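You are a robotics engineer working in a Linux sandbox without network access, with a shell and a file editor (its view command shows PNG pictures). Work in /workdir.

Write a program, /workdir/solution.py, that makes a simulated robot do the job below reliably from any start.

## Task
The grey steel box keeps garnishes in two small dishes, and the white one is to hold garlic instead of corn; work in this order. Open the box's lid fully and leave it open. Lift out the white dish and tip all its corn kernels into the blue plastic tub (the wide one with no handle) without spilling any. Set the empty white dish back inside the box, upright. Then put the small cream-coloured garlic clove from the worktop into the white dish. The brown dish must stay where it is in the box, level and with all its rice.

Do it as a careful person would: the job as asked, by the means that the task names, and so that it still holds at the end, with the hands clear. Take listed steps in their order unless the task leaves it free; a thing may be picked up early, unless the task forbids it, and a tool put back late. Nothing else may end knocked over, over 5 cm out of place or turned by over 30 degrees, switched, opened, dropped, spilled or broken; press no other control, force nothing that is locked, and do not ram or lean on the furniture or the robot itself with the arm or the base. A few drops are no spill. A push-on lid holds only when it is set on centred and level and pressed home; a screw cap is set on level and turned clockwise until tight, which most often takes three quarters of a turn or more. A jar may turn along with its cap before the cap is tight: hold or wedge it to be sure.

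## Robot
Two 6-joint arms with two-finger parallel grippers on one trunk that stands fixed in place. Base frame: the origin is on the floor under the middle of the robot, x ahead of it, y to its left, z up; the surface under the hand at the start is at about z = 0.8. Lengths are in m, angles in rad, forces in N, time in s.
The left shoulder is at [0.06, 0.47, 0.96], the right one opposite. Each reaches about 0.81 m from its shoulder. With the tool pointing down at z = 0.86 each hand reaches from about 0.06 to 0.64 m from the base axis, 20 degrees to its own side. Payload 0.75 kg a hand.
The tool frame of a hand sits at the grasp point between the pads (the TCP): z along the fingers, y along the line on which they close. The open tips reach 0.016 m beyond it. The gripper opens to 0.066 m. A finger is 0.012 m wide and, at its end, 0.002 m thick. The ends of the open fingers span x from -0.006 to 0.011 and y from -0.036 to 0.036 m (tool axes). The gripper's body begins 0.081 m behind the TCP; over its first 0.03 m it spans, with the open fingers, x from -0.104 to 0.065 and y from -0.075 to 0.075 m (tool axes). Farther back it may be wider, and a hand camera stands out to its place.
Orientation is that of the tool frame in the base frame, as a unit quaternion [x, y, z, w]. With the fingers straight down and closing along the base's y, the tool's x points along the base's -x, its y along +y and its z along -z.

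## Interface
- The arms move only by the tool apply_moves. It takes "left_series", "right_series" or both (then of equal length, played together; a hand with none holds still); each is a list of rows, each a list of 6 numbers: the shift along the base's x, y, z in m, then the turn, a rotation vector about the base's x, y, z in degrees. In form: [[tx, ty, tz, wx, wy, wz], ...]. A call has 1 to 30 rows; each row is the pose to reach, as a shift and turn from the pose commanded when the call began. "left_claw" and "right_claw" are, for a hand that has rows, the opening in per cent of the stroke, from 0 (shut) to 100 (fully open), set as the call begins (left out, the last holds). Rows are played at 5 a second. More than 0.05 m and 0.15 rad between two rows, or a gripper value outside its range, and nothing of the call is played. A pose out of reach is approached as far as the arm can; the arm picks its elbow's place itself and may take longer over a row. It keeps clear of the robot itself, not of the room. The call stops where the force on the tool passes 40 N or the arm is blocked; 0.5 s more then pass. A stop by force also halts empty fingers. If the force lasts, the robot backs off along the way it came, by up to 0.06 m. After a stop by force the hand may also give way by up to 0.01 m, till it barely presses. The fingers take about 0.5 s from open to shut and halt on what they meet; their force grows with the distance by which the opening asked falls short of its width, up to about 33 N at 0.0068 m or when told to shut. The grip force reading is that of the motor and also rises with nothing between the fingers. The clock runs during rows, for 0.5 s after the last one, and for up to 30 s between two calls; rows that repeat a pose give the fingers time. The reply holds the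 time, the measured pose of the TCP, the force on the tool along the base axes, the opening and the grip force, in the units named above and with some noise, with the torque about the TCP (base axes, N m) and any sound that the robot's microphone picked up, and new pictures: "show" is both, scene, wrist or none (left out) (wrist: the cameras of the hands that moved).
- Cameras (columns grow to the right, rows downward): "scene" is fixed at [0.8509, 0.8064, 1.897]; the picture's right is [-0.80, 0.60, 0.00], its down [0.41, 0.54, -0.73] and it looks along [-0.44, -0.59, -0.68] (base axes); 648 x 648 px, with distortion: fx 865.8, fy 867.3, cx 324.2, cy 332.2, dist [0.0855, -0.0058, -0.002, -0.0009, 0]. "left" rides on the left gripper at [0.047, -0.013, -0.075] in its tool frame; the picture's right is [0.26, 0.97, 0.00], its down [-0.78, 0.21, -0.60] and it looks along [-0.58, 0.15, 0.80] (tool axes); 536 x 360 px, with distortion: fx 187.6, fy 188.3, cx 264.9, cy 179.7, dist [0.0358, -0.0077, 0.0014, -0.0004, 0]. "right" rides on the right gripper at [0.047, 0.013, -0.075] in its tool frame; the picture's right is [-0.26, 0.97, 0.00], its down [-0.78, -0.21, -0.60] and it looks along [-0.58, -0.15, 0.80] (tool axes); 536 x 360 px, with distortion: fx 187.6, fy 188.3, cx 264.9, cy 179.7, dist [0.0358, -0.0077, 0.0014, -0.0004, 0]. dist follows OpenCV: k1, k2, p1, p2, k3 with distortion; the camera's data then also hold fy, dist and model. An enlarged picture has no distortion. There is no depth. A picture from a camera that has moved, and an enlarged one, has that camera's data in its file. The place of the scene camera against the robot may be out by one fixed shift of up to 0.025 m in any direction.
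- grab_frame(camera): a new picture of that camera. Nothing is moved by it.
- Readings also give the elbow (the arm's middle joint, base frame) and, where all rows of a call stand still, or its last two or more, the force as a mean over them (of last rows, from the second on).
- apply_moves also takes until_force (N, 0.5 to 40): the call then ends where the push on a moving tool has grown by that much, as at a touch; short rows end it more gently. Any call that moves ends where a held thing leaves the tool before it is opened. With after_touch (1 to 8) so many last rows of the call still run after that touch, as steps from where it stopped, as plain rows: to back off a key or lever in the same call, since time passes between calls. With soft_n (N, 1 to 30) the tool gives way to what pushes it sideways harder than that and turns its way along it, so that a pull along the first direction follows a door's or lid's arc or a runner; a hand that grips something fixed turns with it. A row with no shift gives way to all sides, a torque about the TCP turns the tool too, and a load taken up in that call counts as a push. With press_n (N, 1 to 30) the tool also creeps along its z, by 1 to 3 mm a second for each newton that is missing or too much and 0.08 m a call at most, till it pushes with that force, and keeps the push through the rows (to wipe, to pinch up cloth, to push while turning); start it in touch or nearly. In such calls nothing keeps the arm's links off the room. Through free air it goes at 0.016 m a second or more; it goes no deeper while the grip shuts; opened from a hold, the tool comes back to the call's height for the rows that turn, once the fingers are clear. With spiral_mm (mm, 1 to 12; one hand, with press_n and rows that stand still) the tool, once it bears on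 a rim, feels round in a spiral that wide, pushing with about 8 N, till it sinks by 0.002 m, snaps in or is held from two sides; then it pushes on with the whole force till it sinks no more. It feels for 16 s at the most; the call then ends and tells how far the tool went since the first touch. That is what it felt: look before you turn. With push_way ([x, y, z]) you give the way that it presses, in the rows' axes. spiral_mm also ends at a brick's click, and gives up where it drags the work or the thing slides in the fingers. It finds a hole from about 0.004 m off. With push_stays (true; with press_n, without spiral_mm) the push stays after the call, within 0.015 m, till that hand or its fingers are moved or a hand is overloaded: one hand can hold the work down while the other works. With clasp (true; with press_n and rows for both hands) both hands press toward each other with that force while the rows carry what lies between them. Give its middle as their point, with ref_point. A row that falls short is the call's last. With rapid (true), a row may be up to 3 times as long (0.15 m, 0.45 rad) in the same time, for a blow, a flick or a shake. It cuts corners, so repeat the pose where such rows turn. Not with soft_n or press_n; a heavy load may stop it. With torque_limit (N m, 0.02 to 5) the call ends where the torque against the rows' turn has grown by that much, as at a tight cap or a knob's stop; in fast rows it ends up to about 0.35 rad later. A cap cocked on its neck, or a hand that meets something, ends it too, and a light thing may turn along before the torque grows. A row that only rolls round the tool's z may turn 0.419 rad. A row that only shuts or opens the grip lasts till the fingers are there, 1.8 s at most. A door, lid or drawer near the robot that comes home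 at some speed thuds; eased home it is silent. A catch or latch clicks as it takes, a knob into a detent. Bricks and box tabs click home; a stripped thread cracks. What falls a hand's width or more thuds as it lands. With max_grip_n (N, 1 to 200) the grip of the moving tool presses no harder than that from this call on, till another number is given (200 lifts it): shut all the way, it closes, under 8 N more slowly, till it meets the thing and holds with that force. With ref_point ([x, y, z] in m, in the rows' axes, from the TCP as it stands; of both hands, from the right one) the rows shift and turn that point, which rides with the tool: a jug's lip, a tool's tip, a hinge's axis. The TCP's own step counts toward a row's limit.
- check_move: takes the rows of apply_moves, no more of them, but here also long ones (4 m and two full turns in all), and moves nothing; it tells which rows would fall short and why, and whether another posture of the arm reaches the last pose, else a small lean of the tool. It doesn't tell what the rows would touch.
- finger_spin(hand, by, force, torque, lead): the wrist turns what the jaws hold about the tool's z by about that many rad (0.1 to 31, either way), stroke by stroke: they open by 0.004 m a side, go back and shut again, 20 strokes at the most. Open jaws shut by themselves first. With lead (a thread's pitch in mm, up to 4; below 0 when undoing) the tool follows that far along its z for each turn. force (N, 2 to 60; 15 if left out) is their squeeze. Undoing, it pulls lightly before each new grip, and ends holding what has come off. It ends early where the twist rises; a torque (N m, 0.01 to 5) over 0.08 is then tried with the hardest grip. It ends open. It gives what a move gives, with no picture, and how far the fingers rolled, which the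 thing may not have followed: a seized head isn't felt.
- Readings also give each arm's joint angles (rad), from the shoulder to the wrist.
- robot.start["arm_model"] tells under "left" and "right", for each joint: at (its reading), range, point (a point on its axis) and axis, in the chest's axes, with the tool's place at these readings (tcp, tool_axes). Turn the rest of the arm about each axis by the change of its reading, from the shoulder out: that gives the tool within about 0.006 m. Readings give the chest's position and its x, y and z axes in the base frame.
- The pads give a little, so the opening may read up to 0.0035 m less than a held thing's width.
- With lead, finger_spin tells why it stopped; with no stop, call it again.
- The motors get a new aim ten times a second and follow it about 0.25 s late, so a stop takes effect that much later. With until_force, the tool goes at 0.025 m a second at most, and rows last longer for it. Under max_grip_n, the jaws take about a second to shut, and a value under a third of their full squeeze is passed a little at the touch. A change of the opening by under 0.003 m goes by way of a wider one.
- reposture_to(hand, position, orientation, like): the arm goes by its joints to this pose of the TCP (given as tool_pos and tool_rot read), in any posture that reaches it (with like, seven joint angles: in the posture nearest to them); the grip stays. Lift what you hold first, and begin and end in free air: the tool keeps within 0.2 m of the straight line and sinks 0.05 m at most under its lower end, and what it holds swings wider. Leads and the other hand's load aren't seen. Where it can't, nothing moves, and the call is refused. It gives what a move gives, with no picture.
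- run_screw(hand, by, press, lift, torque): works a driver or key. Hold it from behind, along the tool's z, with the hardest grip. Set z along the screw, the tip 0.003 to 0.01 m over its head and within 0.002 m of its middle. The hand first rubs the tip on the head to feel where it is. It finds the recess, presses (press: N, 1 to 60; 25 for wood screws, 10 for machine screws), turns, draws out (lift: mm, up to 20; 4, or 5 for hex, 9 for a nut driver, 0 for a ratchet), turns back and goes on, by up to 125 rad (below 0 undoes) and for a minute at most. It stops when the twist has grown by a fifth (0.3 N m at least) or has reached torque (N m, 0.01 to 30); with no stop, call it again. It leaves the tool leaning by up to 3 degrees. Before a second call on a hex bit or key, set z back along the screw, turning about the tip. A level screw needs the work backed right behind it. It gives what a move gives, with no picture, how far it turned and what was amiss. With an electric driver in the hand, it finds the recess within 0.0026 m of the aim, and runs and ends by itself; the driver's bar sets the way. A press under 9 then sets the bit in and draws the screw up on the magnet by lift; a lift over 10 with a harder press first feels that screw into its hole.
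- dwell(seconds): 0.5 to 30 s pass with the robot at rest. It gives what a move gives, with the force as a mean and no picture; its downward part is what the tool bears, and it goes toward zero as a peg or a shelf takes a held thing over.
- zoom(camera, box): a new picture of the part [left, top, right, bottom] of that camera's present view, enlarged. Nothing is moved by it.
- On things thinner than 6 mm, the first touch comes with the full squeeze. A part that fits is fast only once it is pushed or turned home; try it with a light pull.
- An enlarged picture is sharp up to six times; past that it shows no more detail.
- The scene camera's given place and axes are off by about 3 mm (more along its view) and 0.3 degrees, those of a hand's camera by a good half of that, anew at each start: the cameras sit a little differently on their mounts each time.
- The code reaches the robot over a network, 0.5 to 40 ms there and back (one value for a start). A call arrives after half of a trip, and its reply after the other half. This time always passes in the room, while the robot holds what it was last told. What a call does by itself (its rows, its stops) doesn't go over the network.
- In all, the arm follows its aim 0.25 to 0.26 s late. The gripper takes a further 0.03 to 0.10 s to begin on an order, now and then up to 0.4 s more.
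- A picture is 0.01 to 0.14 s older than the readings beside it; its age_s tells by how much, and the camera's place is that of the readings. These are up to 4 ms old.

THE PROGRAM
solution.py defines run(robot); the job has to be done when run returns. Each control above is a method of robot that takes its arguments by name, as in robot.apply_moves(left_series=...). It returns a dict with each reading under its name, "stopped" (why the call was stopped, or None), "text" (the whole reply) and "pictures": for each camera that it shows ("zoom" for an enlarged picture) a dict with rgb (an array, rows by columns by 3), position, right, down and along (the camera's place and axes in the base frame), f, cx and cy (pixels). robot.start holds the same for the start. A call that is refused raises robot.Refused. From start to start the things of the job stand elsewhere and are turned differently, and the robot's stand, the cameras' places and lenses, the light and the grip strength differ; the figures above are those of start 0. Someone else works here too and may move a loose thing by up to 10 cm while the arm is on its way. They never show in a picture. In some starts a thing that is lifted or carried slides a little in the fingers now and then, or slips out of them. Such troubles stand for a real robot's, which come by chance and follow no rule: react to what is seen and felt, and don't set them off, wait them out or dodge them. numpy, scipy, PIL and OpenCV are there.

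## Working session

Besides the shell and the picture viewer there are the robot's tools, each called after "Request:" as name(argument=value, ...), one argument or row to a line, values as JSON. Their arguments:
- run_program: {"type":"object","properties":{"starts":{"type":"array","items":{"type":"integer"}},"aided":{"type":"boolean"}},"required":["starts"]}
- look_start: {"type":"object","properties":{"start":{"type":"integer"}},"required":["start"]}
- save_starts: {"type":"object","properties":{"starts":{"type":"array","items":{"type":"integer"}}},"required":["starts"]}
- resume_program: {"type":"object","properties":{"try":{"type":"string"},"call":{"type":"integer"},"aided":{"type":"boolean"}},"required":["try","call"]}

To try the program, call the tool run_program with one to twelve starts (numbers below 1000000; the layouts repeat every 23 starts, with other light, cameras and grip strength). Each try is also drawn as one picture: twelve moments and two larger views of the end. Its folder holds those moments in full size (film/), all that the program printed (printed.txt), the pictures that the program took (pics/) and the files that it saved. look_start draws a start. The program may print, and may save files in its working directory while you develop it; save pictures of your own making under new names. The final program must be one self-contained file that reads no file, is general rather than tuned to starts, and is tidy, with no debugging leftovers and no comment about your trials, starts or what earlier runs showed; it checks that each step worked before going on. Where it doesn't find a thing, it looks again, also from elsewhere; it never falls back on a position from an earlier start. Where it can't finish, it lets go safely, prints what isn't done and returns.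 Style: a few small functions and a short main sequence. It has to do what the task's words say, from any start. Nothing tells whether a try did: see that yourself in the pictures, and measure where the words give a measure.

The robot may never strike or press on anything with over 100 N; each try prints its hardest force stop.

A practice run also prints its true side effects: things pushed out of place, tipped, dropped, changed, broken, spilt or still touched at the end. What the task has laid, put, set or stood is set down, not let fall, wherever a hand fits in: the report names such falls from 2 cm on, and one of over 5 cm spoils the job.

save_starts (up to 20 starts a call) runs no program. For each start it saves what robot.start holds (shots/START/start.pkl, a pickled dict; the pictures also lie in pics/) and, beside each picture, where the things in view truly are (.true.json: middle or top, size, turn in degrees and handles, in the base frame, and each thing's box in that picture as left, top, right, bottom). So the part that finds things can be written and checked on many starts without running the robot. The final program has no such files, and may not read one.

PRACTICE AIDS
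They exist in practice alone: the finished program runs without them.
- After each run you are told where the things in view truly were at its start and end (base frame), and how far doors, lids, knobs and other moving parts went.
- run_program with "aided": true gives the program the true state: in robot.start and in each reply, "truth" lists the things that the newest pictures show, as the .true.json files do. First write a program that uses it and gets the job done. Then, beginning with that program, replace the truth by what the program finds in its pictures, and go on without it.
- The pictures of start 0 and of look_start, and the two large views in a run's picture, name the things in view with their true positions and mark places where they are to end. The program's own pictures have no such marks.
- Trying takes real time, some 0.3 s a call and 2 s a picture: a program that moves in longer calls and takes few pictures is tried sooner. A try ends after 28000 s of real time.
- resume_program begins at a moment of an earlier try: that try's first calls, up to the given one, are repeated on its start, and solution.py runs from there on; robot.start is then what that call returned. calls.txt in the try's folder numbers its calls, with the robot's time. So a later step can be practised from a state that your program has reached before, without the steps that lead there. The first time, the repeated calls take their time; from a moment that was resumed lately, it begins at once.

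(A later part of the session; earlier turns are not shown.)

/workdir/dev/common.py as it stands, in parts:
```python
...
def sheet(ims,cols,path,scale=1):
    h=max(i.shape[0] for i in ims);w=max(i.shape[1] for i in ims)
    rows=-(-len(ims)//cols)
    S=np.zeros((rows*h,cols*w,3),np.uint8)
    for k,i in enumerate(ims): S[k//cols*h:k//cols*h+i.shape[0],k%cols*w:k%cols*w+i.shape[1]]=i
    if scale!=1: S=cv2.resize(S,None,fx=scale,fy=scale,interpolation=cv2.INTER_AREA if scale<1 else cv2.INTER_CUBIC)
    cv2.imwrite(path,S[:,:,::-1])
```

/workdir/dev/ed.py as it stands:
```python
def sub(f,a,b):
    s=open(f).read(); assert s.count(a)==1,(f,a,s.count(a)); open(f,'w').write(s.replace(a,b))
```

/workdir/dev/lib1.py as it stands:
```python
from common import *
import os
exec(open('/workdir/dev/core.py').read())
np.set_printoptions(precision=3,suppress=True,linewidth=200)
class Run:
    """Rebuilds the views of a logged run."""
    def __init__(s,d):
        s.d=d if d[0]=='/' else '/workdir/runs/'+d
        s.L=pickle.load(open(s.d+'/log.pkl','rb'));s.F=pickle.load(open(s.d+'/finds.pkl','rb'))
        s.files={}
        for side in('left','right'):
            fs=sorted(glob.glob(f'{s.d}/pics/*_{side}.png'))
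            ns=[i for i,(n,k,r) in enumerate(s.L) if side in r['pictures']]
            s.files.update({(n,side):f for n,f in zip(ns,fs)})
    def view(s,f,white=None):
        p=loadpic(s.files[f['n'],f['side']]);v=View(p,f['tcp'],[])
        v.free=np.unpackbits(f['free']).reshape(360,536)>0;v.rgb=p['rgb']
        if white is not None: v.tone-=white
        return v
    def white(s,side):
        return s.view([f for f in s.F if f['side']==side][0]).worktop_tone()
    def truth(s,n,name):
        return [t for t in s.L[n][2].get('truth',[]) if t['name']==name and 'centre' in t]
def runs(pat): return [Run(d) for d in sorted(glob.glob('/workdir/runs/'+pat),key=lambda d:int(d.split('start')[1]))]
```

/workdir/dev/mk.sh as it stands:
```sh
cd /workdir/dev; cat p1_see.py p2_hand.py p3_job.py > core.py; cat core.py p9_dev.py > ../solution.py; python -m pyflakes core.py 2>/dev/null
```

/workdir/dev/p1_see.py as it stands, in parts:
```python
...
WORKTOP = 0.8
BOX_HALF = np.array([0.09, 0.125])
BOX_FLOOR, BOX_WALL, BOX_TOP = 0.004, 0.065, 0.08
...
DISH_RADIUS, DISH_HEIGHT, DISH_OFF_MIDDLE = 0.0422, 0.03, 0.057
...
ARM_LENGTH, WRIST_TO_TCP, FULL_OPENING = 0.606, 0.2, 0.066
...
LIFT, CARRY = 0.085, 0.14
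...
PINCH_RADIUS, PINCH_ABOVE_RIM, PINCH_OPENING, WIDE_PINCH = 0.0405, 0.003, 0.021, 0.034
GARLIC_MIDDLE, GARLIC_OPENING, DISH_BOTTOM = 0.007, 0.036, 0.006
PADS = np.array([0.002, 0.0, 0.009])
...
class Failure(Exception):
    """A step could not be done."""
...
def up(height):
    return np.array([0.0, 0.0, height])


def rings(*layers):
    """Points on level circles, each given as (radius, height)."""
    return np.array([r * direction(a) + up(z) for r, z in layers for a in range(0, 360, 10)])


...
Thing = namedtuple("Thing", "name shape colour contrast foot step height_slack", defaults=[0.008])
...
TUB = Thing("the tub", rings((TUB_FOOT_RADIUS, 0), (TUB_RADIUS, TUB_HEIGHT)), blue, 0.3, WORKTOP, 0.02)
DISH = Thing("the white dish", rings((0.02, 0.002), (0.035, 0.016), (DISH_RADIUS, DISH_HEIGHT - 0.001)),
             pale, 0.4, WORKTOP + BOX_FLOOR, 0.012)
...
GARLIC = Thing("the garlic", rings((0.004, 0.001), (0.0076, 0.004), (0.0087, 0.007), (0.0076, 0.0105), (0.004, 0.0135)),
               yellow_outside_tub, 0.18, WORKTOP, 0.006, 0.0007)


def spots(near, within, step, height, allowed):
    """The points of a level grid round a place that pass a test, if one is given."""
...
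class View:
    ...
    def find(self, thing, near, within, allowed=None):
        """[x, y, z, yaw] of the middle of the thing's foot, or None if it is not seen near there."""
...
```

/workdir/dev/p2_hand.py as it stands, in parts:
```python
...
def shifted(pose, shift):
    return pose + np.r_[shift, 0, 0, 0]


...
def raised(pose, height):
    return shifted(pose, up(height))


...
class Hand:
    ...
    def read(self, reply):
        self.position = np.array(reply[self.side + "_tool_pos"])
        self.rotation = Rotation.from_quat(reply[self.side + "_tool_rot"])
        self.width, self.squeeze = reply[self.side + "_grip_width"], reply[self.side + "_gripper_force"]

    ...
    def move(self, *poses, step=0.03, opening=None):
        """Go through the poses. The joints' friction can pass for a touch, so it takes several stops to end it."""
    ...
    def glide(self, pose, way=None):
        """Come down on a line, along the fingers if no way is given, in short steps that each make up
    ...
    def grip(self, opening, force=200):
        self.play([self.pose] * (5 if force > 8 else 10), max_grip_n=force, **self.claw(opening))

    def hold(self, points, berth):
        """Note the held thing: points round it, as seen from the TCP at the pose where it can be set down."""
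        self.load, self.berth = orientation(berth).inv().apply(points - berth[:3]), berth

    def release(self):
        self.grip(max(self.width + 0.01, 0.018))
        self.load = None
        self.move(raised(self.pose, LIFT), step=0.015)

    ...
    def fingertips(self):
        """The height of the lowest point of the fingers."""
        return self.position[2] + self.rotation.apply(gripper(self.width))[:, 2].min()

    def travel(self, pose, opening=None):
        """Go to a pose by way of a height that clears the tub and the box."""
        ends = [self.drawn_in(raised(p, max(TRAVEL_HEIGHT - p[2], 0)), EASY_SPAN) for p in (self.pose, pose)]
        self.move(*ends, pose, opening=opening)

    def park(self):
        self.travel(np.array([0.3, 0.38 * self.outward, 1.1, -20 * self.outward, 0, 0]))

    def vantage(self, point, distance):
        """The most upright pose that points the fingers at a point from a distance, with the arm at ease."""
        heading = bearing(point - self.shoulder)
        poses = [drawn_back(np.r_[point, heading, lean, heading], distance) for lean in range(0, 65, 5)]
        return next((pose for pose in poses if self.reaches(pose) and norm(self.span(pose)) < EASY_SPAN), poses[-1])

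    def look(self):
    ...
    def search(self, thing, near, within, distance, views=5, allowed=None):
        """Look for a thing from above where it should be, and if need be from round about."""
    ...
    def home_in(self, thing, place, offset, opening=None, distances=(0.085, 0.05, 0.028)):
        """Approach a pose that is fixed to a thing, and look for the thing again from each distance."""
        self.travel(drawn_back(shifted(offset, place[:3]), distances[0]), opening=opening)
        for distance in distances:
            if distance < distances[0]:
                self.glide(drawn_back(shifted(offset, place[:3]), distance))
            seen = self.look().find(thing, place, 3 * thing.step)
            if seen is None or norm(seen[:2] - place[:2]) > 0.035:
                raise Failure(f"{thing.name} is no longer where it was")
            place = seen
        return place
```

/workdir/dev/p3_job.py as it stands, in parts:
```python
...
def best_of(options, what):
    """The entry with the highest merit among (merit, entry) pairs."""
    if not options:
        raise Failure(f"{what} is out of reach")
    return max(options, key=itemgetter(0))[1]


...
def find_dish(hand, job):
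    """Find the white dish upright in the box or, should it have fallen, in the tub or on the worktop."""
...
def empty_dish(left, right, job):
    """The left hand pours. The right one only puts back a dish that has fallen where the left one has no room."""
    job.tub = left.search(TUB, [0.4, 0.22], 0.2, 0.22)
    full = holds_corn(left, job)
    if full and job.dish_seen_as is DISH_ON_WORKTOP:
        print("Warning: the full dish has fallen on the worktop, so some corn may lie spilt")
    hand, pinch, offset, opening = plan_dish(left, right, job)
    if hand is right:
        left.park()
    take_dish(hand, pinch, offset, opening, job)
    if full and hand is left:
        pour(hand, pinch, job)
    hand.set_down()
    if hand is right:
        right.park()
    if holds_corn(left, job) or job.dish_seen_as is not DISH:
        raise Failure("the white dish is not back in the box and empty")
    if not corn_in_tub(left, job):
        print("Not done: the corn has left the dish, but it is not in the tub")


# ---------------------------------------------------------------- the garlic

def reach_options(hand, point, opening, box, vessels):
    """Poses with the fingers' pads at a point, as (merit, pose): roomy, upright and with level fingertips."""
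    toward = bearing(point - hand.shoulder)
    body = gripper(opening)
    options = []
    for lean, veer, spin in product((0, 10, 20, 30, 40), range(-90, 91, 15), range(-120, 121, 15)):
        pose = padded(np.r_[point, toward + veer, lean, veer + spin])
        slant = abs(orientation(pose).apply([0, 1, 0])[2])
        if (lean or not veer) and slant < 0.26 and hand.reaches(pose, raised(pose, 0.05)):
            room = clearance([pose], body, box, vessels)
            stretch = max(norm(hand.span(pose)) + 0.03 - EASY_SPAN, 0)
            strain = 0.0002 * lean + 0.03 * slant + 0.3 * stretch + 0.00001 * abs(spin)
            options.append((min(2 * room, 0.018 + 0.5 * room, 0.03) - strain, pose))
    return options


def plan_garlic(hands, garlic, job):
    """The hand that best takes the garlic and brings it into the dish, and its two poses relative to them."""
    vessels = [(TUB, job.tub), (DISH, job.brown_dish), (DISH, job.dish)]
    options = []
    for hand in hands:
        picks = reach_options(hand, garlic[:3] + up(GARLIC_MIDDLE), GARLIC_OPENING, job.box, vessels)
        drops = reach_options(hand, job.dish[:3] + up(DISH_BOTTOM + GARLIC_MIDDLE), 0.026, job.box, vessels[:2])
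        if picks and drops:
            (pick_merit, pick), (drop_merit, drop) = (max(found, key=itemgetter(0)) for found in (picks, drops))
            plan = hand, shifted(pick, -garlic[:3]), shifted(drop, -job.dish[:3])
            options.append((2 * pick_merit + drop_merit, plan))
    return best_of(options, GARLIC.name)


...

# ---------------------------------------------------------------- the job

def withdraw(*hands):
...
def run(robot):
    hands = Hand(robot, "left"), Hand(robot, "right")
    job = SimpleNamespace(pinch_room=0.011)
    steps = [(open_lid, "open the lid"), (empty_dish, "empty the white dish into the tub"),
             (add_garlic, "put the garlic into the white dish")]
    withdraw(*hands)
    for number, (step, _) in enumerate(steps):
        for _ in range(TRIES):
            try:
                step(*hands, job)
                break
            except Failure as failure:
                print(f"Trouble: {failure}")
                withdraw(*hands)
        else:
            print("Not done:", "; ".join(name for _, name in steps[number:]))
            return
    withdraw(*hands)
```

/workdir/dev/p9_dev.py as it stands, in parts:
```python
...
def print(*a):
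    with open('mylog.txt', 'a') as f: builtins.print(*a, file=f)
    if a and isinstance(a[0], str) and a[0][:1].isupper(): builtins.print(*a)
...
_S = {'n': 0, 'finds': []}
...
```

View /tmp/a.png

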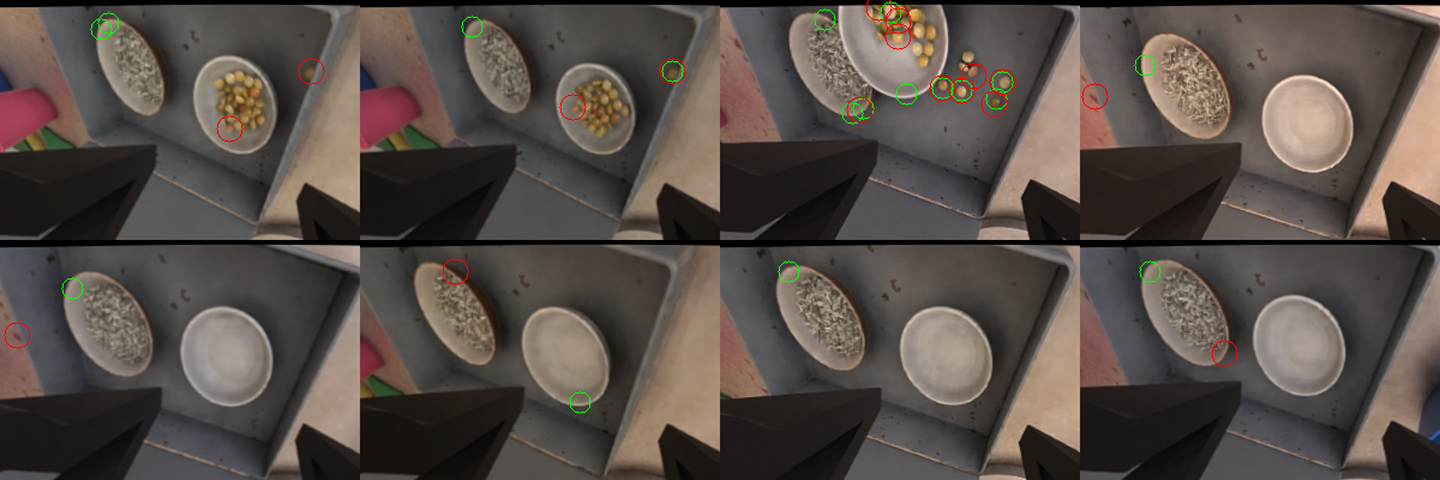

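```bash
cd /workdir/dev && python - <<'EOF'
from ed import sub
sub('p1_see.py','''               yellow_outside_tub, 0.18, WORKTOP, 0.006, 0.0007)
''','''               yellow_outside_tub, 0.18, WORKTOP, 0.006, 0.0007)
KERNEL = Thing("a spilt kernel", rings((0.0025, 0.0005), (0.005, 0.002), (0.0025, 0.0035)),
               yellow_outside_tub, 0.06, WORKTOP + BOX_FLOOR, 0.004, 0.0007)
''')
sub('p1_see.py','GARLIC_MIDDLE, GARLIC_OPENING, DISH_BOTTOM = 0.007, 0.036, 0.006','PAD_HEIGHT, FINGER_PLAY, DISH_BOTTOM = 0.007, 0.0186, 0.006')
sub('p2_hand.py','seen = self.look().find(thing, place, 3 * thing.step)','seen = self.look().find(thing, place, max(3 * thing.step, 0.018))')
s=open('p3_job.py').read()
a=s.index('# ---------------------------------------------------------------- the garlic');b=s.index('# ---------------------------------------------------------------- the job')
old=s[a:b]
ro=old[old.index('def reach_options'):old.index('def plan_garlic')]
new='''# ---------------------------------------------------------------- small things

def width_of(thing):
    return 2 * thing.shape[:, 0].max()


'''+ro+'''def plan_transfer(hands, thing, place, job):
    """The hand that best takes a small thing and brings it into the dish, and its two poses relative to them."""
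    vessels = [(TUB, job.tub), (DISH, job.brown_dish), (DISH, job.dish)]
    options = []
    for hand in hands:
        picks = reach_options(hand, place[:3] + up(PAD_HEIGHT), width_of(thing) + FINGER_PLAY, job.box, vessels)
        drops = reach_options(hand, job.dish[:3] + up(DISH_BOTTOM + PAD_HEIGHT), 0.026, job.box, vessels[:2])
        if picks and drops:
            (pick_merit, pick), (drop_merit, drop) = (max(found, key=itemgetter(0)) for found in (picks, drops))
            plan = hand, shifted(pick, -place[:3]), shifted(drop, -job.dish[:3])
            options.append((2 * pick_merit + drop_merit, plan))
    return best_of(options, thing.name)


def pick_up(hand, thing, place, pick):
    """Feel for the ground with the thing between the open fingers, see that it lies right, and lift it."""
    ground, width = thing.foot, width_of(thing)
    for _ in range(4):
        place = hand.home_in(thing, place, pick, width + FINGER_PLAY)
        hand.glide(raised(shifted(pick, place[:3]), -0.01), way=up(-1))
        thing = thing._replace(foot=np.clip(hand.fingertips(), ground - 0.006, ground + 0.006))
        place = hand.look().find(thing, place, 0.018)
        if place is None:
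            raise Failure(f"{thing.name} is no longer where it was")
        astray = place[:3] + up(PAD_HEIGHT) - hand.position - hand.rotation.apply(PADS)
        if np.all(np.abs(hand.rotation.inv().apply(astray)) < (0.004, 0.007, 0.0033)):
            break
        pick = shifted(pick, np.clip(astray / 2, -0.003, 0.003) * [1, 1, 0])
        hand.move(raised(hand.pose, LIFT))
    else:
        raise Failure(f"the fingers did not get round {thing.name}")
    hand.grip(0, force=7)
    if not 0.45 * width < hand.width < width + 0.009:
        raise Failure(f"{thing.name} was missed")
    hand.hold(thing.shape + place[:3], np.r_[hand.position, pick[3:]])
    hand.move(raised(hand.pose, LIFT), step=0.015)
    if hand.width < 0.45 * width:
        hand.load = None
        raise Failure(f"{thing.name} slipped out")


def put_in_dish(left, right, thing, place, job, allowed):
    """Bring a small thing that the left hand has seen into the white dish. Returns the hand that did it."""
    hand, pick, drop = plan_transfer((left, right), thing, place, job)
    if hand is right:
        left.park()
        place = right.search(thing, place, 0.03, 0.15, allowed=allowed)
    pick_up(hand, thing, place, pick)
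    job.dish = hand.home_in(DISH, job.dish, drop, distances=(0.085, 0.042))
    for _ in range(2):
        if hand.glide(shifted(drop, job.dish[:3])) < 0.01:
            break
    hand.release()
    return hand


def garlic_in_dish(hand, job):
    job.dish = hand.search(DISH, job.dish, 0.036, 0.15)
    return hand.look().find(GARLIC._replace(foot=job.dish[2] + DISH_BOTTOM), job.dish, 0.024) is not None


def add_garlic(left, right, job):
    def in_the_open(spot):
        return all(norm(spot[:2] - place[:2]) > radius
                   for place, radius in ((job.tub, 0.055), (job.dish, 0.04), (job.brown_dish, 0.045)))

    if garlic_in_dish(left, job):
        return
    garlic = left.search(GARLIC, [0.34, 0.05], (0.13, 0.33), 0.25, allowed=in_the_open)
    garlic = left.search(GARLIC, garlic, 0.03, 0.15, views=1, allowed=in_the_open)
    hand = put_in_dish(left, right, GARLIC, garlic, job, in_the_open)
    if not garlic_in_dish(hand, job):
        raise Failure("the garlic is not in the white dish")


def gather_corn(left, right, job):
    """Put kernels that have jumped out of the dish back into it. One that will not be picked up is left."""
    def on_box_floor(spot):
        failures = sum(norm(spot[:2] - place[:2]) < 0.012 for place in job.missed)
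        return (np.all(np.abs(spot[:2] - job.box[:2]) < BOX_HALF) and failures < 2
                and all(norm(spot[:2] - dish[:2]) > DISH_RADIUS for dish in (job.dish, job.brown_dish)))

    for count in range(20):
        left.travel(left.vantage(job.home[:3], 0.17), opening=FULL_OPENING)
        kernel = left.look().find(KERNEL, job.box, BOX_HALF, on_box_floor)
        if kernel is None:
            break
        try:
            put_in_dish(left, right, KERNEL, kernel, job, on_box_floor)
        except Failure as failure:
            print(f"Trouble: {failure}")
            job.missed.append(kernel)
        withdraw(right, left)
    return count


'''
s=s[:a]+new+s[b:]
s=s.replace('SimpleNamespace(pinch_room=0.011)','SimpleNamespace(pinch_room=0.011, missed=[])')
s=s.replace('''    job.tub = left.search(TUB, [0.4, 0.22], 0.2, 0.22)
    full =''','''    job.tub = left.search(TUB, [0.4, 0.22], 0.2, 0.22)
    find_dish(left, job)
    gather_corn(left, right, job)
    full =''')
open('p3_job.py','w').write(s)
EOF
cat > p8_spill.py <<'EOF'

# practice: tip a few kernels on the box floor, put the dish back, gather, stop
_pour, _gather = pour, gather_corn
class _End(Exception): pass
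def pour(hand, pinch, job):
    rng = np.random.default_rng(int(job.tub[0]*1e5))
    hand.move(raised(hand.berth, rng.uniform(.10, .14)) + [rng.uniform(-.01, .0), 0, 0, 0, 0, 0])
    hand.move(hand.pose + [0, 0, 0, 0, -rng.uniform(15, 30), 0])
    try: hand.grip(0.012)
    except Failure: pass
    hand.load = None; _S['spilt'] = 1
    raise Failure('practice')
def gather_corn(left, right, job):
    if not _S.get('spilt'): return
    print('Gathered', _gather(left, right, job), len(job.missed))
    pickle.dump(job.__dict__, open('job.pkl', 'wb'))
    raise _End()
EOF
sh mk.sh; cat p8_spill.py >> ../solution.py
```

```text
(no output)
```

Request:
run_program(
  starts=[200,201,202,203,204,209],
  aided=true,
)

```text
start 200: the program ran to its end; ended at 113 s after 79 calls; force stops 0; side effects: spilled 15 ml or g; spilled 15 ml, and the words allow no drop; dish was dropped, not set down; something was spilt; picture: runs/044_start200/film.png
truly, at the start (base frame, m): cash box lid middle [0.429, -0.12, 0.873], turned to -0.0 degrees (shut 0.0, open 100.0); plastic tub middle [0.434, 0.171, 0.845], turned -60.0 degrees; garlic clove middle [0.303, -0.099, 0.807], turned -74.0 degrees; cash box hook middle [0.331, -0.131, 0.834], turned to 80.0 degrees (shut 0.0, open 80.0); cash box middle [0.43, -0.12, 0.832], turned -90.0 degrees; press lever middle [0.65, -0.1, 0.997], turned to 115.0 degrees (shut -14.0, open 115.0); kitchen scale tare button middle [0.544, 0.365, 0.819], slid to -0.0 (shut 0.0, open 0.002)
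truly, at the end (base frame, m): cash box lid middle [0.541, -0.122, 0.953], turned to 100.0 degrees (shut 0.0, open 100.0); dip dish middle [0.359, 0.052, 0.815], turned -100.0 degrees; plastic tub middle [0.434, 0.171, 0.845], turned -60.0 degrees; cash box top [0.427, -0.123, 0.804], turned -89.0 degrees; garlic clove middle [0.303, -0.099, 0.807], turned -74.0 degrees; dip dish middle [0.428, -0.183, 0.819], turned -89.0 degrees; cash box middle [0.427, -0.123, 0.832], turned -89.0 degrees; cash box hook middle [0.328, -0.134, 0.834], turned to 80.0 degrees (shut 0.0, open 80.0); press lever middle [0.65, -0.1, 0.997], turned to 115.0 degrees (shut -14.0, open 115.0); tortilla press middle [0.65, 0.071, 0.843], turned -90.0 degrees; press plate middle [0.647, 0.215, 0.933], turned to 105.0 degrees (shut 0.0, open 105.0); sealed salt shaker middle [0.7, -0.18, 0.844], turned -90.0 degrees; plastic cup middle [0.57, -0.45, 0.854], turned -90.0 degrees; enamel mug middle [0.57, -0.59, 0.84], turned -70.0 degrees; hibiscus jug middle [0.74, -0.3, 0.905], turned -50.0 degrees
truly, parts that move: cash box lid turns from 0 (shut) to 100 (open) degrees: -0 at the start, -0 to 100 on the way, 100 at the end; cash box hook turns from 0 (shut) to 80 (open) degrees: 80 at the start, 80 to 80 on the way, 80 at the end; press lever turns from -14 (shut) to 115 (open) degrees: 115 at the start, 115 to 115 on the way, 115 at the end; kitchen scale tare button slides from 0 (shut) to 2 (open) mm: -0 at the start, -0 to -0 on the way, -0 at the end; press plate turns from 0 (shut) to 105 (open) degrees: 105 at the start, 105 to 105 on the way, 105 at the end
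Trouble: practice
Gathered 0 0
Traceback (most recent call last):
  File "solution.py", line 960, in run
    try: _run(robot)
         ~~~~^^^^^^^
  File "solution.py", line 861, in run
    step(*hands, job)
    ~~~~^^^^^^^^^^^^^
  File "solution.py", line 701, in empty_dish
    gather_corn(left, right, job)
    ~~~~~~~~~~~^^^^^^^^^^^^^^^^^^
  File "solution.py", line 978, in gather_corn
    pickle.dump(job.__dict__, open('job.pkl', 'wb'))
    ~~~~~~~~~~~^^^^^^^^^^^^^^^^^^^^^^^^^^^^^^^^^^^^^
_pickle.PicklingError: Can't pickle <class '<run_path>.Thing'>: import of module '<run_path>' failed

start 201: the program ran to its end; ended at 119 s after 81 calls; force stops 0; side effects: garlic clove on the floor; spilled 11 ml or g; spilled 11 ml, and the words allow no drop; dish was dropped, not set down; something was spilt; picture: runs/044_start201/film.png
truly, at the start (base frame, m): cash box lid middle [0.429, -0.07, 0.873], turned to -0.0 degrees (shut 0.0, open 100.0); plastic tub middle [0.331, 0.301, 0.845], turned -51.0 degrees; garlic clove middle [0.328, 0.102, 0.807], turned 99.0 degrees; cash box hook middle [0.331, -0.081, 0.834], turned to 80.0 degrees (shut 0.0, open 80.0); cash box middle [0.43, -0.07, 0.832], turned -90.0 degrees; press lever middle [0.65, -0.05, 0.997], turned to 115.0 degrees (shut -14.0, open 115.0)
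truly, at the end (base frame, m): cash box lid middle [0.542, -0.071, 0.953], turned to 100.0 degrees (shut 0.0, open 100.0); dip dish middle [0.388, 0.097, 0.815], turned -67.0 degrees; plastic tub middle [0.331, 0.301, 0.845], turned -51.0 degrees; cash box top [0.429, -0.072, 0.804], turned -89.0 degrees; dip dish middle [0.429, -0.133, 0.819], turned -89.0 degrees; cash box middle [0.429, -0.072, 0.832], turned -89.0 degrees; cash box hook middle [0.33, -0.084, 0.834], turned to 80.0 degrees (shut 0.0, open 80.0); press lever middle [0.65, -0.05, 0.997], turned to 115.0 degrees (shut -14.0, open 115.0); tortilla press middle [0.65, 0.121, 0.843], turned -90.0 degrees; press plate middle [0.647, 0.265, 0.933], turned to 105.0 degrees (shut 0.0, open 105.0); sealed salt shaker middle [0.7, -0.13, 0.844], turned -90.0 degrees; plastic cup middle [0.57, -0.4, 0.854], turned -90.0 degrees; enamel mug middle [0.57, -0.54, 0.84], turned -70.0 degrees; hibiscus jug middle [0.74, -0.25, 0.905], turned -50.0 degrees; kitchen scale tare button middle [0.544, 0.415, 0.819], slid to -0.0 (shut 0.0, open 0.002); chilli middle [0.804, 0.122, 0.808]
truly, parts that move: cash box lid turns from 0 (shut) to 100 (open) degrees: -0 at the start, -0 to 100 on the way, 100 at the end; cash box hook turns from 0 (shut) to 80 (open) degrees: 80 at the start, 80 to 80 on the way, 80 at the end; press lever turns from -14 (shut) to 115 (open) degrees: 115 at the start, 115 to 115 on the way, 115 at the end; kitchen scale tare button slides from 0 (shut) to 2 (open) mm: -0 at the start, -0 to -0 on the way, -0 at the end; press plate turns from 0 (shut) to 105 (open) degrees: 105 at the start, 105 to 105 on the way, 105 at the end
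Trouble: practice
Gathered 0 0
Traceback (most recent call last):
  File "solution.py", line 960, in run
    try: _run(robot)
         ~~~~^^^^^^^
  File "solution.py", line 861, in run
    step(*hands, job)
    ~~~~^^^^^^^^^^^^^
  File "solution.py", line 701, in empty_dish
    gather_corn(left, right, job)
    ~~~~~~~~~~~^^^^^^^^^^^^^^^^^^
  File "solution.py", line 978, in gather_corn
    pickle.dump(job.__dict__, open('job.pkl', 'wb'))
    ~~~~~~~~~~~^^^^^^^^^^^^^^^^^^^^^^^^^^^^^^^^^^^^^
_pickle.PicklingError: Can't pickle <class '<run_path>.Thing'>: import of module '<run_path>' failed

start 202: the program ran to its end; ended at 1586 s after 1486 calls; force stops 0; side effects: dish was pushed out of place; dish was dropped, not set down; picture: runs/044_start202/film.png
truly, at the start (base frame, m): cash box lid middle [0.429, -0.07, 0.873], turned to -0.0 degrees (shut 0.0, open 100.0); plastic tub middle [0.339, 0.264, 0.845], turned 45.0 degrees; garlic clove middle [0.275, 0.055, 0.807], turned -106.0 degrees; cash box hook middle [0.331, -0.081, 0.834], turned to 80.0 degrees (shut 0.0, open 80.0); cash box middle [0.43, -0.07, 0.832], turned -90.0 degrees; press plate middle [0.647, 0.265, 0.933], turned to 105.0 degrees (shut 0.0, open 105.0); press lever middle [0.65, -0.05, 0.997], turned to 115.0 degrees (shut -14.0, open 115.0)
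truly, at the end (base frame, m): cash box lid middle [0.571, -0.066, 0.953], turned to 100.0 degrees (shut 0.0, open 100.0); dip dish middle [0.5, 0.008, 0.819], turned 26.0 degrees; plastic tub middle [0.339, 0.264, 0.845], turned 45.0 degrees; cash box top [0.459, -0.05, 0.804], turned -98.0 degrees; garlic clove middle [0.275, 0.055, 0.807], turned -106.0 degrees; dip dish middle [0.489, -0.075, 0.819], turned -132.0 degrees; plastic cup middle [0.57, -0.4, 0.854], turned -90.0 degrees; press plate middle [0.647, 0.265, 0.933], turned to 105.0 degrees (shut 0.0, open 105.0); enamel mug middle [0.57, -0.54, 0.84], turned -70.0 degrees; cash box hook middle [0.359, -0.046, 0.834], turned to 80.0 degrees (shut 0.0, open 80.0); kitchen scale middle [0.63, 0.47, 0.809], turned -90.0 degrees
truly, parts that move: cash box lid turns from 0 (shut) to 100 (open) degrees: -0 at the start, -0 to 100 on the way, 100 at the end; cash box hook turns from 0 (shut) to 80 (open) degrees: 80 at the start, 80 to 80 on the way, 80 at the end; press plate turns from 0 (shut) to 105 (open) degrees: 105 at the start, 105 to 105 on the way, 105 at the end; press lever turns from -14 (shut) to 115 (open) degrees: 115 at the start, 115 to 115 on the way, 115 at the end; kitchen scale tare button slides from 0 (shut) to 2 (open) mm: -0 at the start, -0 to -0 on the way, -0 at the end
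Trouble: practice
Trouble: a spilt kernel was missed
Trouble: a spilt kernel was missed
Trouble: the fingers did not get round a spilt kernel
Trouble: the fingers did not get round a spilt kernel
Trouble: a spilt kernel was missed
Trouble: a spilt kernel was missed
Trouble: a spilt kernel was missed
Trouble: a spilt kernel was missed
Trouble: the fingers did not get round a spilt kernel
Trouble: the fingers did not get round a spilt kernel
Trouble: the fingers did not get round a spilt kernel
Trouble: the fingers did not get round a spilt kernel
Trouble: the fingers did not get round a spilt kernel
Trouble: a spilt kernel was missed
Trouble: the white dish is no longer where it was
Trouble: a spilt kernel is no longer where it was
Trouble: a spilt kernel is no longer where it was
Trouble: a spilt kernel was missed
Trouble: the fingers did not get round a spilt kernel
Trouble: the fingers did not get round a spilt kernel
Gathered 19 20
Traceback (most recent call last):
  File "solution.py", line 960, in run
    try: _run(robot)
         ~~~~^^^^^^^
  File "solution.py", line 861, in run
    step(*hands, job)
    ~~~~^^^^^^^^^^^^^
  File "solution.py", line 701, in empty_dish
    gather_corn(left, right, job)
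    ~~~~~~~~~~~^^^^^^^^^^^^^^^^^^
  File "solution.py", line 978, in gather_corn
    pickle.dump(job.__dict__, open('job.pkl', 'wb'))
    ~~~~~~~~~~~^^^^^^^^^^^^^^^^^^^^^^^^^^^^^^^^^^^^^
_pickle.PicklingError: Can't pickle <class '<run_path>.Thing'>: import of module '<run_path>' failed

start 203: the program ran to its end; ended at 113 s after 77 calls; force stops 0; side effects: dish was dropped, not set down; picture: runs/044_start203/film.png
truly, at the start (base frame, m): cash box lid middle [0.429, -0.07, 0.873], turned to -0.0 degrees (shut 0.0, open 100.0); plastic tub middle [0.321, 0.278, 0.845], turned 100.0 degrees; garlic clove middle [0.267, 0.057, 0.807], turned -158.0 degrees; cash box hook middle [0.331, -0.081, 0.834], turned to 80.0 degrees (shut 0.0, open 80.0); cash box middle [0.43, -0.07, 0.832], turned -90.0 degrees; press lever middle [0.65, -0.05, 0.997], turned to 115.0 degrees (shut -14.0, open 115.0)
truly, at the end (base frame, m): cash box lid middle [0.544, -0.07, 0.953], turned to 100.0 degrees (shut 0.0, open 100.0); dip dish middle [0.402, -0.003, 0.819], turned -122.0 degrees; plastic tub middle [0.321, 0.278, 0.845], turned 100.0 degrees; cash box top [0.431, -0.07, 0.804], turned -90.0 degrees; garlic clove middle [0.267, 0.057, 0.807], turned -158.0 degrees; dip dish middle [0.431, -0.131, 0.819], turned -90.0 degrees; cash box middle [0.431, -0.07, 0.832], turned -90.0 degrees; cash box hook middle [0.332, -0.081, 0.834], turned to 80.0 degrees (shut 0.0, open 80.0); press lever middle [0.65, -0.05, 0.997], turned to 115.0 degrees (shut -14.0, open 115.0); tortilla press middle [0.65, 0.122, 0.843], turned -90.0 degrees; press plate middle [0.647, 0.265, 0.933], turned to 105.0 degrees (shut 0.0, open 105.0); plastic cup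 middle [0.57, -0.4, 0.854], turned -90.0 degrees; enamel mug middle [0.57, -0.54, 0.84], turned -70.0 degrees; hibiscus jug middle [0.74, -0.25, 0.905], turned -50.0 degrees; chilli middle [0.804, 0.122, 0.808]
truly, parts that move: cash box lid turns from 0 (shut) to 100 (open) degrees: -0 at the start, -0 to 100 on the way, 100 at the end; cash box hook turns from 0 (shut) to 80 (open) degrees: 80 at the start, 80 to 80 on the way, 80 at the end; press lever turns from -14 (shut) to 115 (open) degrees: 115 at the start, 115 to 115 on the way, 115 at the end; press plate turns from 0 (shut) to 105 (open) degrees: 105 at the start, 105 to 105 on the way, 105 at the end; kitchen scale tare button slides from 0 (shut) to 2 (open) mm: -0 at the start, -0 to -0 on the way, -0 at the end
Trouble: practice
Gathered 0 0
Traceback (most recent call last):
  File "solution.py", line 960, in run
    try: _run(robot)
         ~~~~^^^^^^^
  File "solution.py", line 861, in run
    step(*hands, job)
    ~~~~^^^^^^^^^^^^^
  File "solution.py", line 701, in empty_dish
    gather_corn(left, right, job)
    ~~~~~~~~~~~^^^^^^^^^^^^^^^^^^
  File "solution.py", line 978, in gather_corn
    pickle.dump(job.__dict__, open('job.pkl', 'wb'))
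    ~~~~~~~~~~~^^^^^^^^^^^^^^^^^^^^^^^^^^^^^^^^^^^^^
_pickle.PicklingError: Can't pickle <class '<run_path>.Thing'>: import of module '<run_path>' failed

start 204: the program ran to its end; ended at 247 s after 130 calls; force stops 0; side effects: spilled 2 ml, and the words allow no drop; dish was dropped, not set down; picture: runs/044_start204/film.png
truly, at the start (base frame, m): cash box lid middle [0.429, -0.02, 0.873], turned to -0.0 degrees (shut 0.0, open 100.0); plastic tub middle [0.458, 0.303, 0.845], turned -170.0 degrees; garlic clove middle [0.271, 0.045, 0.807], turned 113.0 degrees; cash box hook middle [0.331, -0.031, 0.834], turned to 80.0 degrees (shut 0.0, open 80.0); cash box middle [0.43, -0.02, 0.832], turned -90.0 degrees; press lever middle [0.65, 0.0, 0.997], turned to 115.0 degrees (shut -14.0, open 115.0); press plate middle [0.647, 0.315, 0.933], turned to 105.0 degrees (shut 0.0, open 105.0)
truly, at the end (base frame, m): cash box lid middle [0.55, -0.015, 0.953], turned to 100.0 degrees (shut 0.0, open 100.0); dip dish middle [0.405, 0.042, 0.819], turned -102.0 degrees; plastic tub middle [0.458, 0.303, 0.845], turned -170.0 degrees; cash box top [0.437, -0.014, 0.804], turned -91.0 degrees; garlic clove middle [0.271, 0.045, 0.807], turned 113.0 degrees; dip dish middle [0.436, -0.074, 0.819], turned -90.0 degrees; cash box middle [0.437, -0.014, 0.832], turned -91.0 degrees; cash box hook middle [0.337, -0.024, 0.834], turned to 80.0 degrees (shut 0.0, open 80.0); press lever middle [0.65, 0.0, 0.997], turned to 115.0 degrees (shut -14.0, open 115.0); tortilla press middle [0.65, 0.172, 0.843], turned -90.0 degrees; press plate middle [0.647, 0.315, 0.933], turned to 105.0 degrees (shut 0.0, open 105.0); plastic cup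 middle [0.57, -0.35, 0.854], turned -90.0 degrees; hibiscus jug middle [0.74, -0.2, 0.905], turned -50.0 degrees; chilli middle [0.804, 0.172, 0.808]
truly, parts that move: cash box lid turns from 0 (shut) to 100 (open) degrees: -0 at the start, -0 to 100 on the way, 100 at the end; cash box hook turns from 0 (shut) to 80 (open) degrees: 80 at the start, 80 to 80 on the way, 80 at the end; press lever turns from -14 (shut) to 115 (open) degrees: 115 at the start, 115 to 115 on the way, 115 at the end; press plate turns from 0 (shut) to 105 (open) degrees: 105 at the start, 105 to 105 on the way, 105 at the end
Trouble: practice
Trouble: a spilt kernel is no longer where it was
Trouble: a spilt kernel is no longer where it was
Trouble: a spilt kernel is no longer where it was
Trouble: a spilt kernel is no longer where it was
Trouble: a spilt kernel is no longer where it was
Trouble: a spilt kernel is no longer where it was
Trouble: a spilt kernel is no longer where it was
Trouble: a spilt kernel is no longer where it was
Trouble: a spilt kernel is no longer where it was
Gathered 9 9
Traceback (most recent call last):
  File "solution.py", line 960, in run
    try: _run(robot)
         ~~~~^^^^^^^
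  File "solution.py", line 861, in run
    step(*hands, job)
    ~~~~^^^^^^^^^^^^^
  File "solution.py", line 701, in empty_dish
    gather_corn(left, right, job)
    ~~~~~~~~~~~^^^^^^^^^^^^^^^^^^
  File "solution.py", line 978, in gather_corn
    pickle.dump(job.__dict__, open('job.pkl', 'wb'))
    ~~~~~~~~~~~^^^^^^^^^^^^^^^^^^^^^^^^^^^^^^^^^^^^^
_pickle.PicklingError: Can't pickle <class '<run_path>.Thing'>: import of module '<run_path>' failed

start 209: the program ran to its end; ended at 117 s after 81 calls; force stops 0; side effects: dish was dropped, not set down; picture: runs/044_start209/film.png
truly, at the start (base frame, m): cash box lid middle [0.479, -0.12, 0.873], turned to -0.0 degrees (shut 0.0, open 100.0); plastic tub middle [0.47, 0.133, 0.845], turned 62.0 degrees; garlic clove middle [0.302, 0.097, 0.807], turned -144.0 degrees; cash box hook middle [0.381, -0.131, 0.834], turned to 80.0 degrees (shut 0.0, open 80.0); cash box middle [0.48, -0.12, 0.832], turned -90.0 degrees; press lever middle [0.7, -0.1, 0.997], turned to 115.0 degrees (shut -14.0, open 115.0)
truly, at the end (base frame, m): cash box lid middle [0.593, -0.125, 0.953], turned to 100.0 degrees (shut 0.0, open 100.0); dip dish middle [0.405, 0.049, 0.815], turned -91.0 degrees; plastic tub middle [0.471, 0.134, 0.845], turned 62.0 degrees; cash box top [0.48, -0.123, 0.804], turned -91.0 degrees; garlic clove middle [0.302, 0.097, 0.807], turned -144.0 degrees; dip dish middle [0.479, -0.183, 0.819], turned -91.0 degrees; cash box hook middle [0.38, -0.132, 0.834], turned to 80.0 degrees (shut 0.0, open 80.0); cash box middle [0.48, -0.123, 0.832], turned -91.0 degrees; press lever middle [0.7, -0.1, 0.997], turned to 115.0 degrees (shut -14.0, open 115.0); tortilla press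 middle [0.7, 0.072, 0.843], turned -90.0 degrees; press plate middle [0.697, 0.215, 0.933], turned to 105.0 degrees (shut 0.0, open 105.0); sealed salt shaker middle [0.75, -0.18, 0.844], turned -90.0 degrees; plastic cup middle [0.62, -0.45, 0.854], turned -90.0 degrees; kitchen scale tare button middle [0.594, 0.365, 0.819], slid to -0.0 (shut 0.0, open 0.002)
truly, parts that move: cash box lid turns from 0 (shut) to 100 (open) degrees: -0 at the start, -0 to 100 on the way, 100 at the end; cash box hook turns from 0 (shut) to 80 (open) degrees: 80 at the start, 80 to 80 on the way, 80 at the end; press lever turns from -14 (shut) to 115 (open) degrees: 115 at the start, 115 to 115 on the way, 115 at the end; kitchen scale tare button slides from 0 (shut) to 2 (open) mm: -0 at the start, -0 to -0 on the way, -0 at the end; press plate turns from 0 (shut) to 105 (open) degrees: 105 at the start, 105 to 105 on the way, 105 at the end
Trouble: practice
Gathered 0 0
Traceback (most recent call last):
  File "solution.py", line 960, in run
    try: _run(robot)
         ~~~~^^^^^^^
  File "solution.py", line 861, in run
    step(*hands, job)
    ~~~~^^^^^^^^^^^^^
  File "solution.py", line 701, in empty_dish
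    gather_corn(left, right, job)
    ~~~~~~~~~~~^^^^^^^^^^^^^^^^^^
  File "solution.py", line 978, in gather_corn
    pickle.dump(job.__dict__, open('job.pkl', 'wb'))
    ~~~~~~~~~~~^^^^^^^^^^^^^^^^^^^^^^^^^^^^^^^^^^^^^
_pickle.PicklingError: Can't pickle <class '<run_path>.Thing'>: import of module '<run_path>' failed
```

```bash
cd /workdir/runs/044_start202 && awk '/Trouble: practice/{f=1} f' mylog.txt | grep -E "see|best|grip|Trouble|glide" | cut -c1-190 | head -48; cd /workdir/dev; python - <<'EOF'
from lib1 import *
r=Run('044_start202')
F=[f for f in r.F if f['thing']=='a spilt kernel']
ims=[]
for f in F[:24]:
    a=cv2.imread(r.d+'/v%03d.jpg'%f['n'])[:210,90:390,::-1].copy();cv2.putText(a,str(f['n'])+f['side'][0],(4,16),0,.5,(0,255,0),1);ims.append(a)
sheet(ims,6,'/tmp/a.png')
EOF
```

```text
Trouble: practice
72 l grip 0.066 w 0.0659 moved [-0.3 -0.9  0.1]
  see 73 l the tub [ 0.3348  0.2566  0.7938 -2.8543] vs truth [-4.2 -7.4 -6.2] [0.0, 0.73, 0.01]
  see 75 l the white dish [ 0.4588 -0.0183  0.8045  1.1003] vs truth [-4.2 -0.3  0.5] [0.0, -0.19, -1.05]
  see 77 l a spilt kernel [ 0.3957 -0.0558  0.804  -1.0647] vs truth [-67.3 -37.8  -0. ] [0.0, 0.45, 0.08]
best a spilt kernel 54.3 ['right', array([ 0.002,  0.001,  0.016, 50.978,  0.   , 30.   ]), array([ -0.002,  -0.002,   0.022,  48.553,  30.   , -15.   ])]
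80 r grip 0.066 w 0.0657 moved [0.1 0.1 0.1]
  see 81 r a spilt kernel [ 0.3874 -0.0434  0.8039 -0.9505] vs truth [-75.6 -25.4  -0.1] [0.0, 0.35, 0.03]
  see 83 r a spilt kernel [ 0.3914 -0.0468  0.8038 -3.2738] vs truth [-71.6 -28.8  -0.2] [0.0, 0.4, 0.04]
90 r glide [ 0.3933 -0.0461  0.8698] err [0.6 0.1 0.7] w 0.0289 [[-2,1,-1 2,3,4 -1,-1,-6 0,-1,3 1,0,2 1,0,1 1,0,0]]
  see 91 r a spilt kernel [ 0.3914 -0.0483  0.8038 -5.9919] vs truth [-71.6 -30.3  -0.2] [0.0, 0.44, 0.05]
96 r glide [ 0.3932 -0.0476  0.8478] err [-0.2  0.2  0.7] w 0.0289 [[0,1,0 -1,0,0 0,0,1 -1,0,0 0,0,0]]
  see 97 r a spilt kernel [ 0.3928 -0.0482  0.8037 -5.7375] vs truth [-70.2 -30.2  -0.3] [0.0, 0.46, 0.05]
104 r glide [ 0.3947 -0.0475  0.8097] err [ 0.7  0.6 10.7] w 0.0287 [[0,0,1 0,0,0 0,0,0 0,0,1 0,0,3 1,1,4 -1,-1,-9]]
  see 105 r a spilt kernel [ 0.393  -0.0481  0.8039 -6.655 ] vs truth [-70.  -30.1  -0.1] [0.0, 0.35, 0.05]
106 r grip 0 w 0.0 moved [-0.2  0.3  0. ]
Trouble: a spilt kernel was missed
  see 110 l a spilt kernel [0.3922 0.0011 0.804  0.3309] vs truth [-70.8  19.1  -0. ] [0.0, 0.41, 0.12]
best a spilt kernel 34.3 ['right', array([ 0.001, -0.001,  0.016, 54.81 , 10.   , 60.   ]), array([ -0.002,  -0.002,   0.022,  48.553,  30.   , -15.   ])]
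113 r grip 0.066 w 0.0662 moved [0.4 0.1 0.1]
  see 114 r a spilt kernel [ 0.3712 -0.029   0.804  -0.0195] vs truth [-91.8 -11.   -0. ] [0.0, 0.4, 0.12]
  see 116 r a spilt kernel [ 0.3733 -0.0282  0.804   0.6804] vs truth [-89.7 -10.2  -0. ] [0.0, 0.4, 0.1]
124 r glide [ 0.3694 -0.0368  0.8693] err [ 0.  -0.1 -0.9] w 0.029 [[-4,-3,-1 0,0,0 1,1,1 2,2,3 1,1,-1 0,0,1 1,0,0 0,0,-1]]
  see 125 r a spilt kernel [ 0.375  -0.0288  0.804   0.2745] vs truth [-88.  -10.8  -0. ] [0.0, 0.42, 0.09]
129 r glide [ 0.3732 -0.0343  0.8476] err [-0.5 -0.   0.4] w 0.029 [[-2,0,-1 -1,-1,-1 -1,-2,-2 0,0,0]]
  see 130 r a spilt kernel [ 0.3761 -0.0293  0.804   1.0331] vs truth [-86.9 -11.3  -0. ] [0.0, 0.43, 0.1]
137 r glide [ 0.3771 -0.0308  0.81  ] err [ 3.3 -2.  12.6] w 0.0287 [[0,0,0 1,2,2 4,1,4 4,-2,0 4,-1,4 4,-1,4 -9,2,-10]]
  see 138 r a spilt kernel [ 0.3829 -0.0306  0.8025 -1.9431] vs truth [-78.1 -12.6  -1.5] [0.0, 0.13, 0.0]
  see 141 r a spilt kernel [ 0.3667 -0.0314  0.8032 -2.9841] vs truth [-90.3 -12.4  -0.8] [0.0, 0.42, 0.1]
148 r glide [ 0.3645 -0.0396  0.8685] err [-1.  -0.7 -0.9] w 0.0292 [[2,-1,-1 -1,0,3 0,0,0 -1,0,-1 -1,0,0 -1,0,0 -1,-1,-1]]
  see 149 r a spilt kernel [ 0.3679 -0.0315  0.8032 -3.0755] vs truth [-89.1 -12.5  -0.8] [0.0, 0.43, 0.09]
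156 r glide [ 0.3678 -0.0367  0.8468] err [2.3 2.4 2.9] w 0.0292 [[-2,-2,-3 0,-1,-1 0,0,1 1,0,-1 1,1,1 2,1,2 -2,-1,-4]]
  see 157 r a spilt kernel [ 0.3694 -0.0319  0.8031 -3.7847] vs truth [-87.6 -12.9  -0.9] [0.0, 0.43, 0.09]
164 r glide [ 0.3722 -0.0331  0.8091] err [ 3.7  1.4 13.6] w 0.0287 [[-2,-1,1 0,0,1 4,0,2 4,1,2 4,1,4 5,1,4 -14,-3,-12]]
  see 165 r a spilt kernel [ 0.3736 -0.0327  0.8029 -9.1148] vs truth [-82.4 -12.7  -1.1] [0.0, 0.34, 0.01]
166 r grip 0 w 0.0 moved [ 0.   0.7 -1. ]
Trouble: a spilt kernel was missed
  see 170 l a spilt kernel [ 0.3675 -0.0309  0.804  -0.0314] vs truth [-88.5 -10.9  -0. ] [0.0, 0.41, 0.07]
best a spilt kernel 37.6 ['right', array([  0.004,  -0.002,   0.015, 129.995,  20.   , 135.   ]), array([ -0.002,  -0.002,   0.022,  48.553,  30.   , -15.   ])]
173 r grip 0.066 w 0.0661 moved [0.  0.2 0.2]
  see 174 r a spilt kernel [ 0.3607 -0.0254  0.804  -0.3702] vs truth [-95.3  -5.4  -0. ] [0.0, 0.34, 0.04]
  see 177 r a spilt kernel [ 0.3636 -0.022   0.804  -1.3189] vs truth [-92.4  -2.   -0. ] [0.0, 0.4, 0.05]
185 r glide [ 0.3785 -0.0376  0.8659] err [-0.5 -0.3  1.5] w 0.0294 [[-2,-4,-5 0,0,0 2,1,1 2,2,1 0,-1,-3 0,-1,2 0,0,2 0,0,-5]]
  see 186 r a spilt kernel [ 0.3659 -0.0238  0.804  -0.9527] vs truth [-90.1  -3.8   0. ] [0.0, 0.46, 0.07]
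193 r glide [ 0.3759 -0.0336  0.8453] err [ 0.1 -0.3 -0.3] w 0.0294 [[-1,0,5 0,0,1 2,0,1 1,0,-1 0,0,0 0,0,0 0,0,0]]
  see 194 r a spilt kernel [ 0.3552 -0.0342  0.8041  0.55  ] vs truth [-100.8  -14.2    0.1] [0.0, 0.43, 0.07]
198 r glide [ 0.3591 -0.0367  0.8091] err [ 0.  -2.8 17.1] w 0.0288 [[3,-2,-8 3,-2,5 3,-1,5 -8,1,-12]]
  see 199 r a spilt kernel [ 0.3661 -0.0248  0.8059  1.9924] vs truth [-87.9  -4.8   1.9] [0.0, 0.45, 0.05]
```

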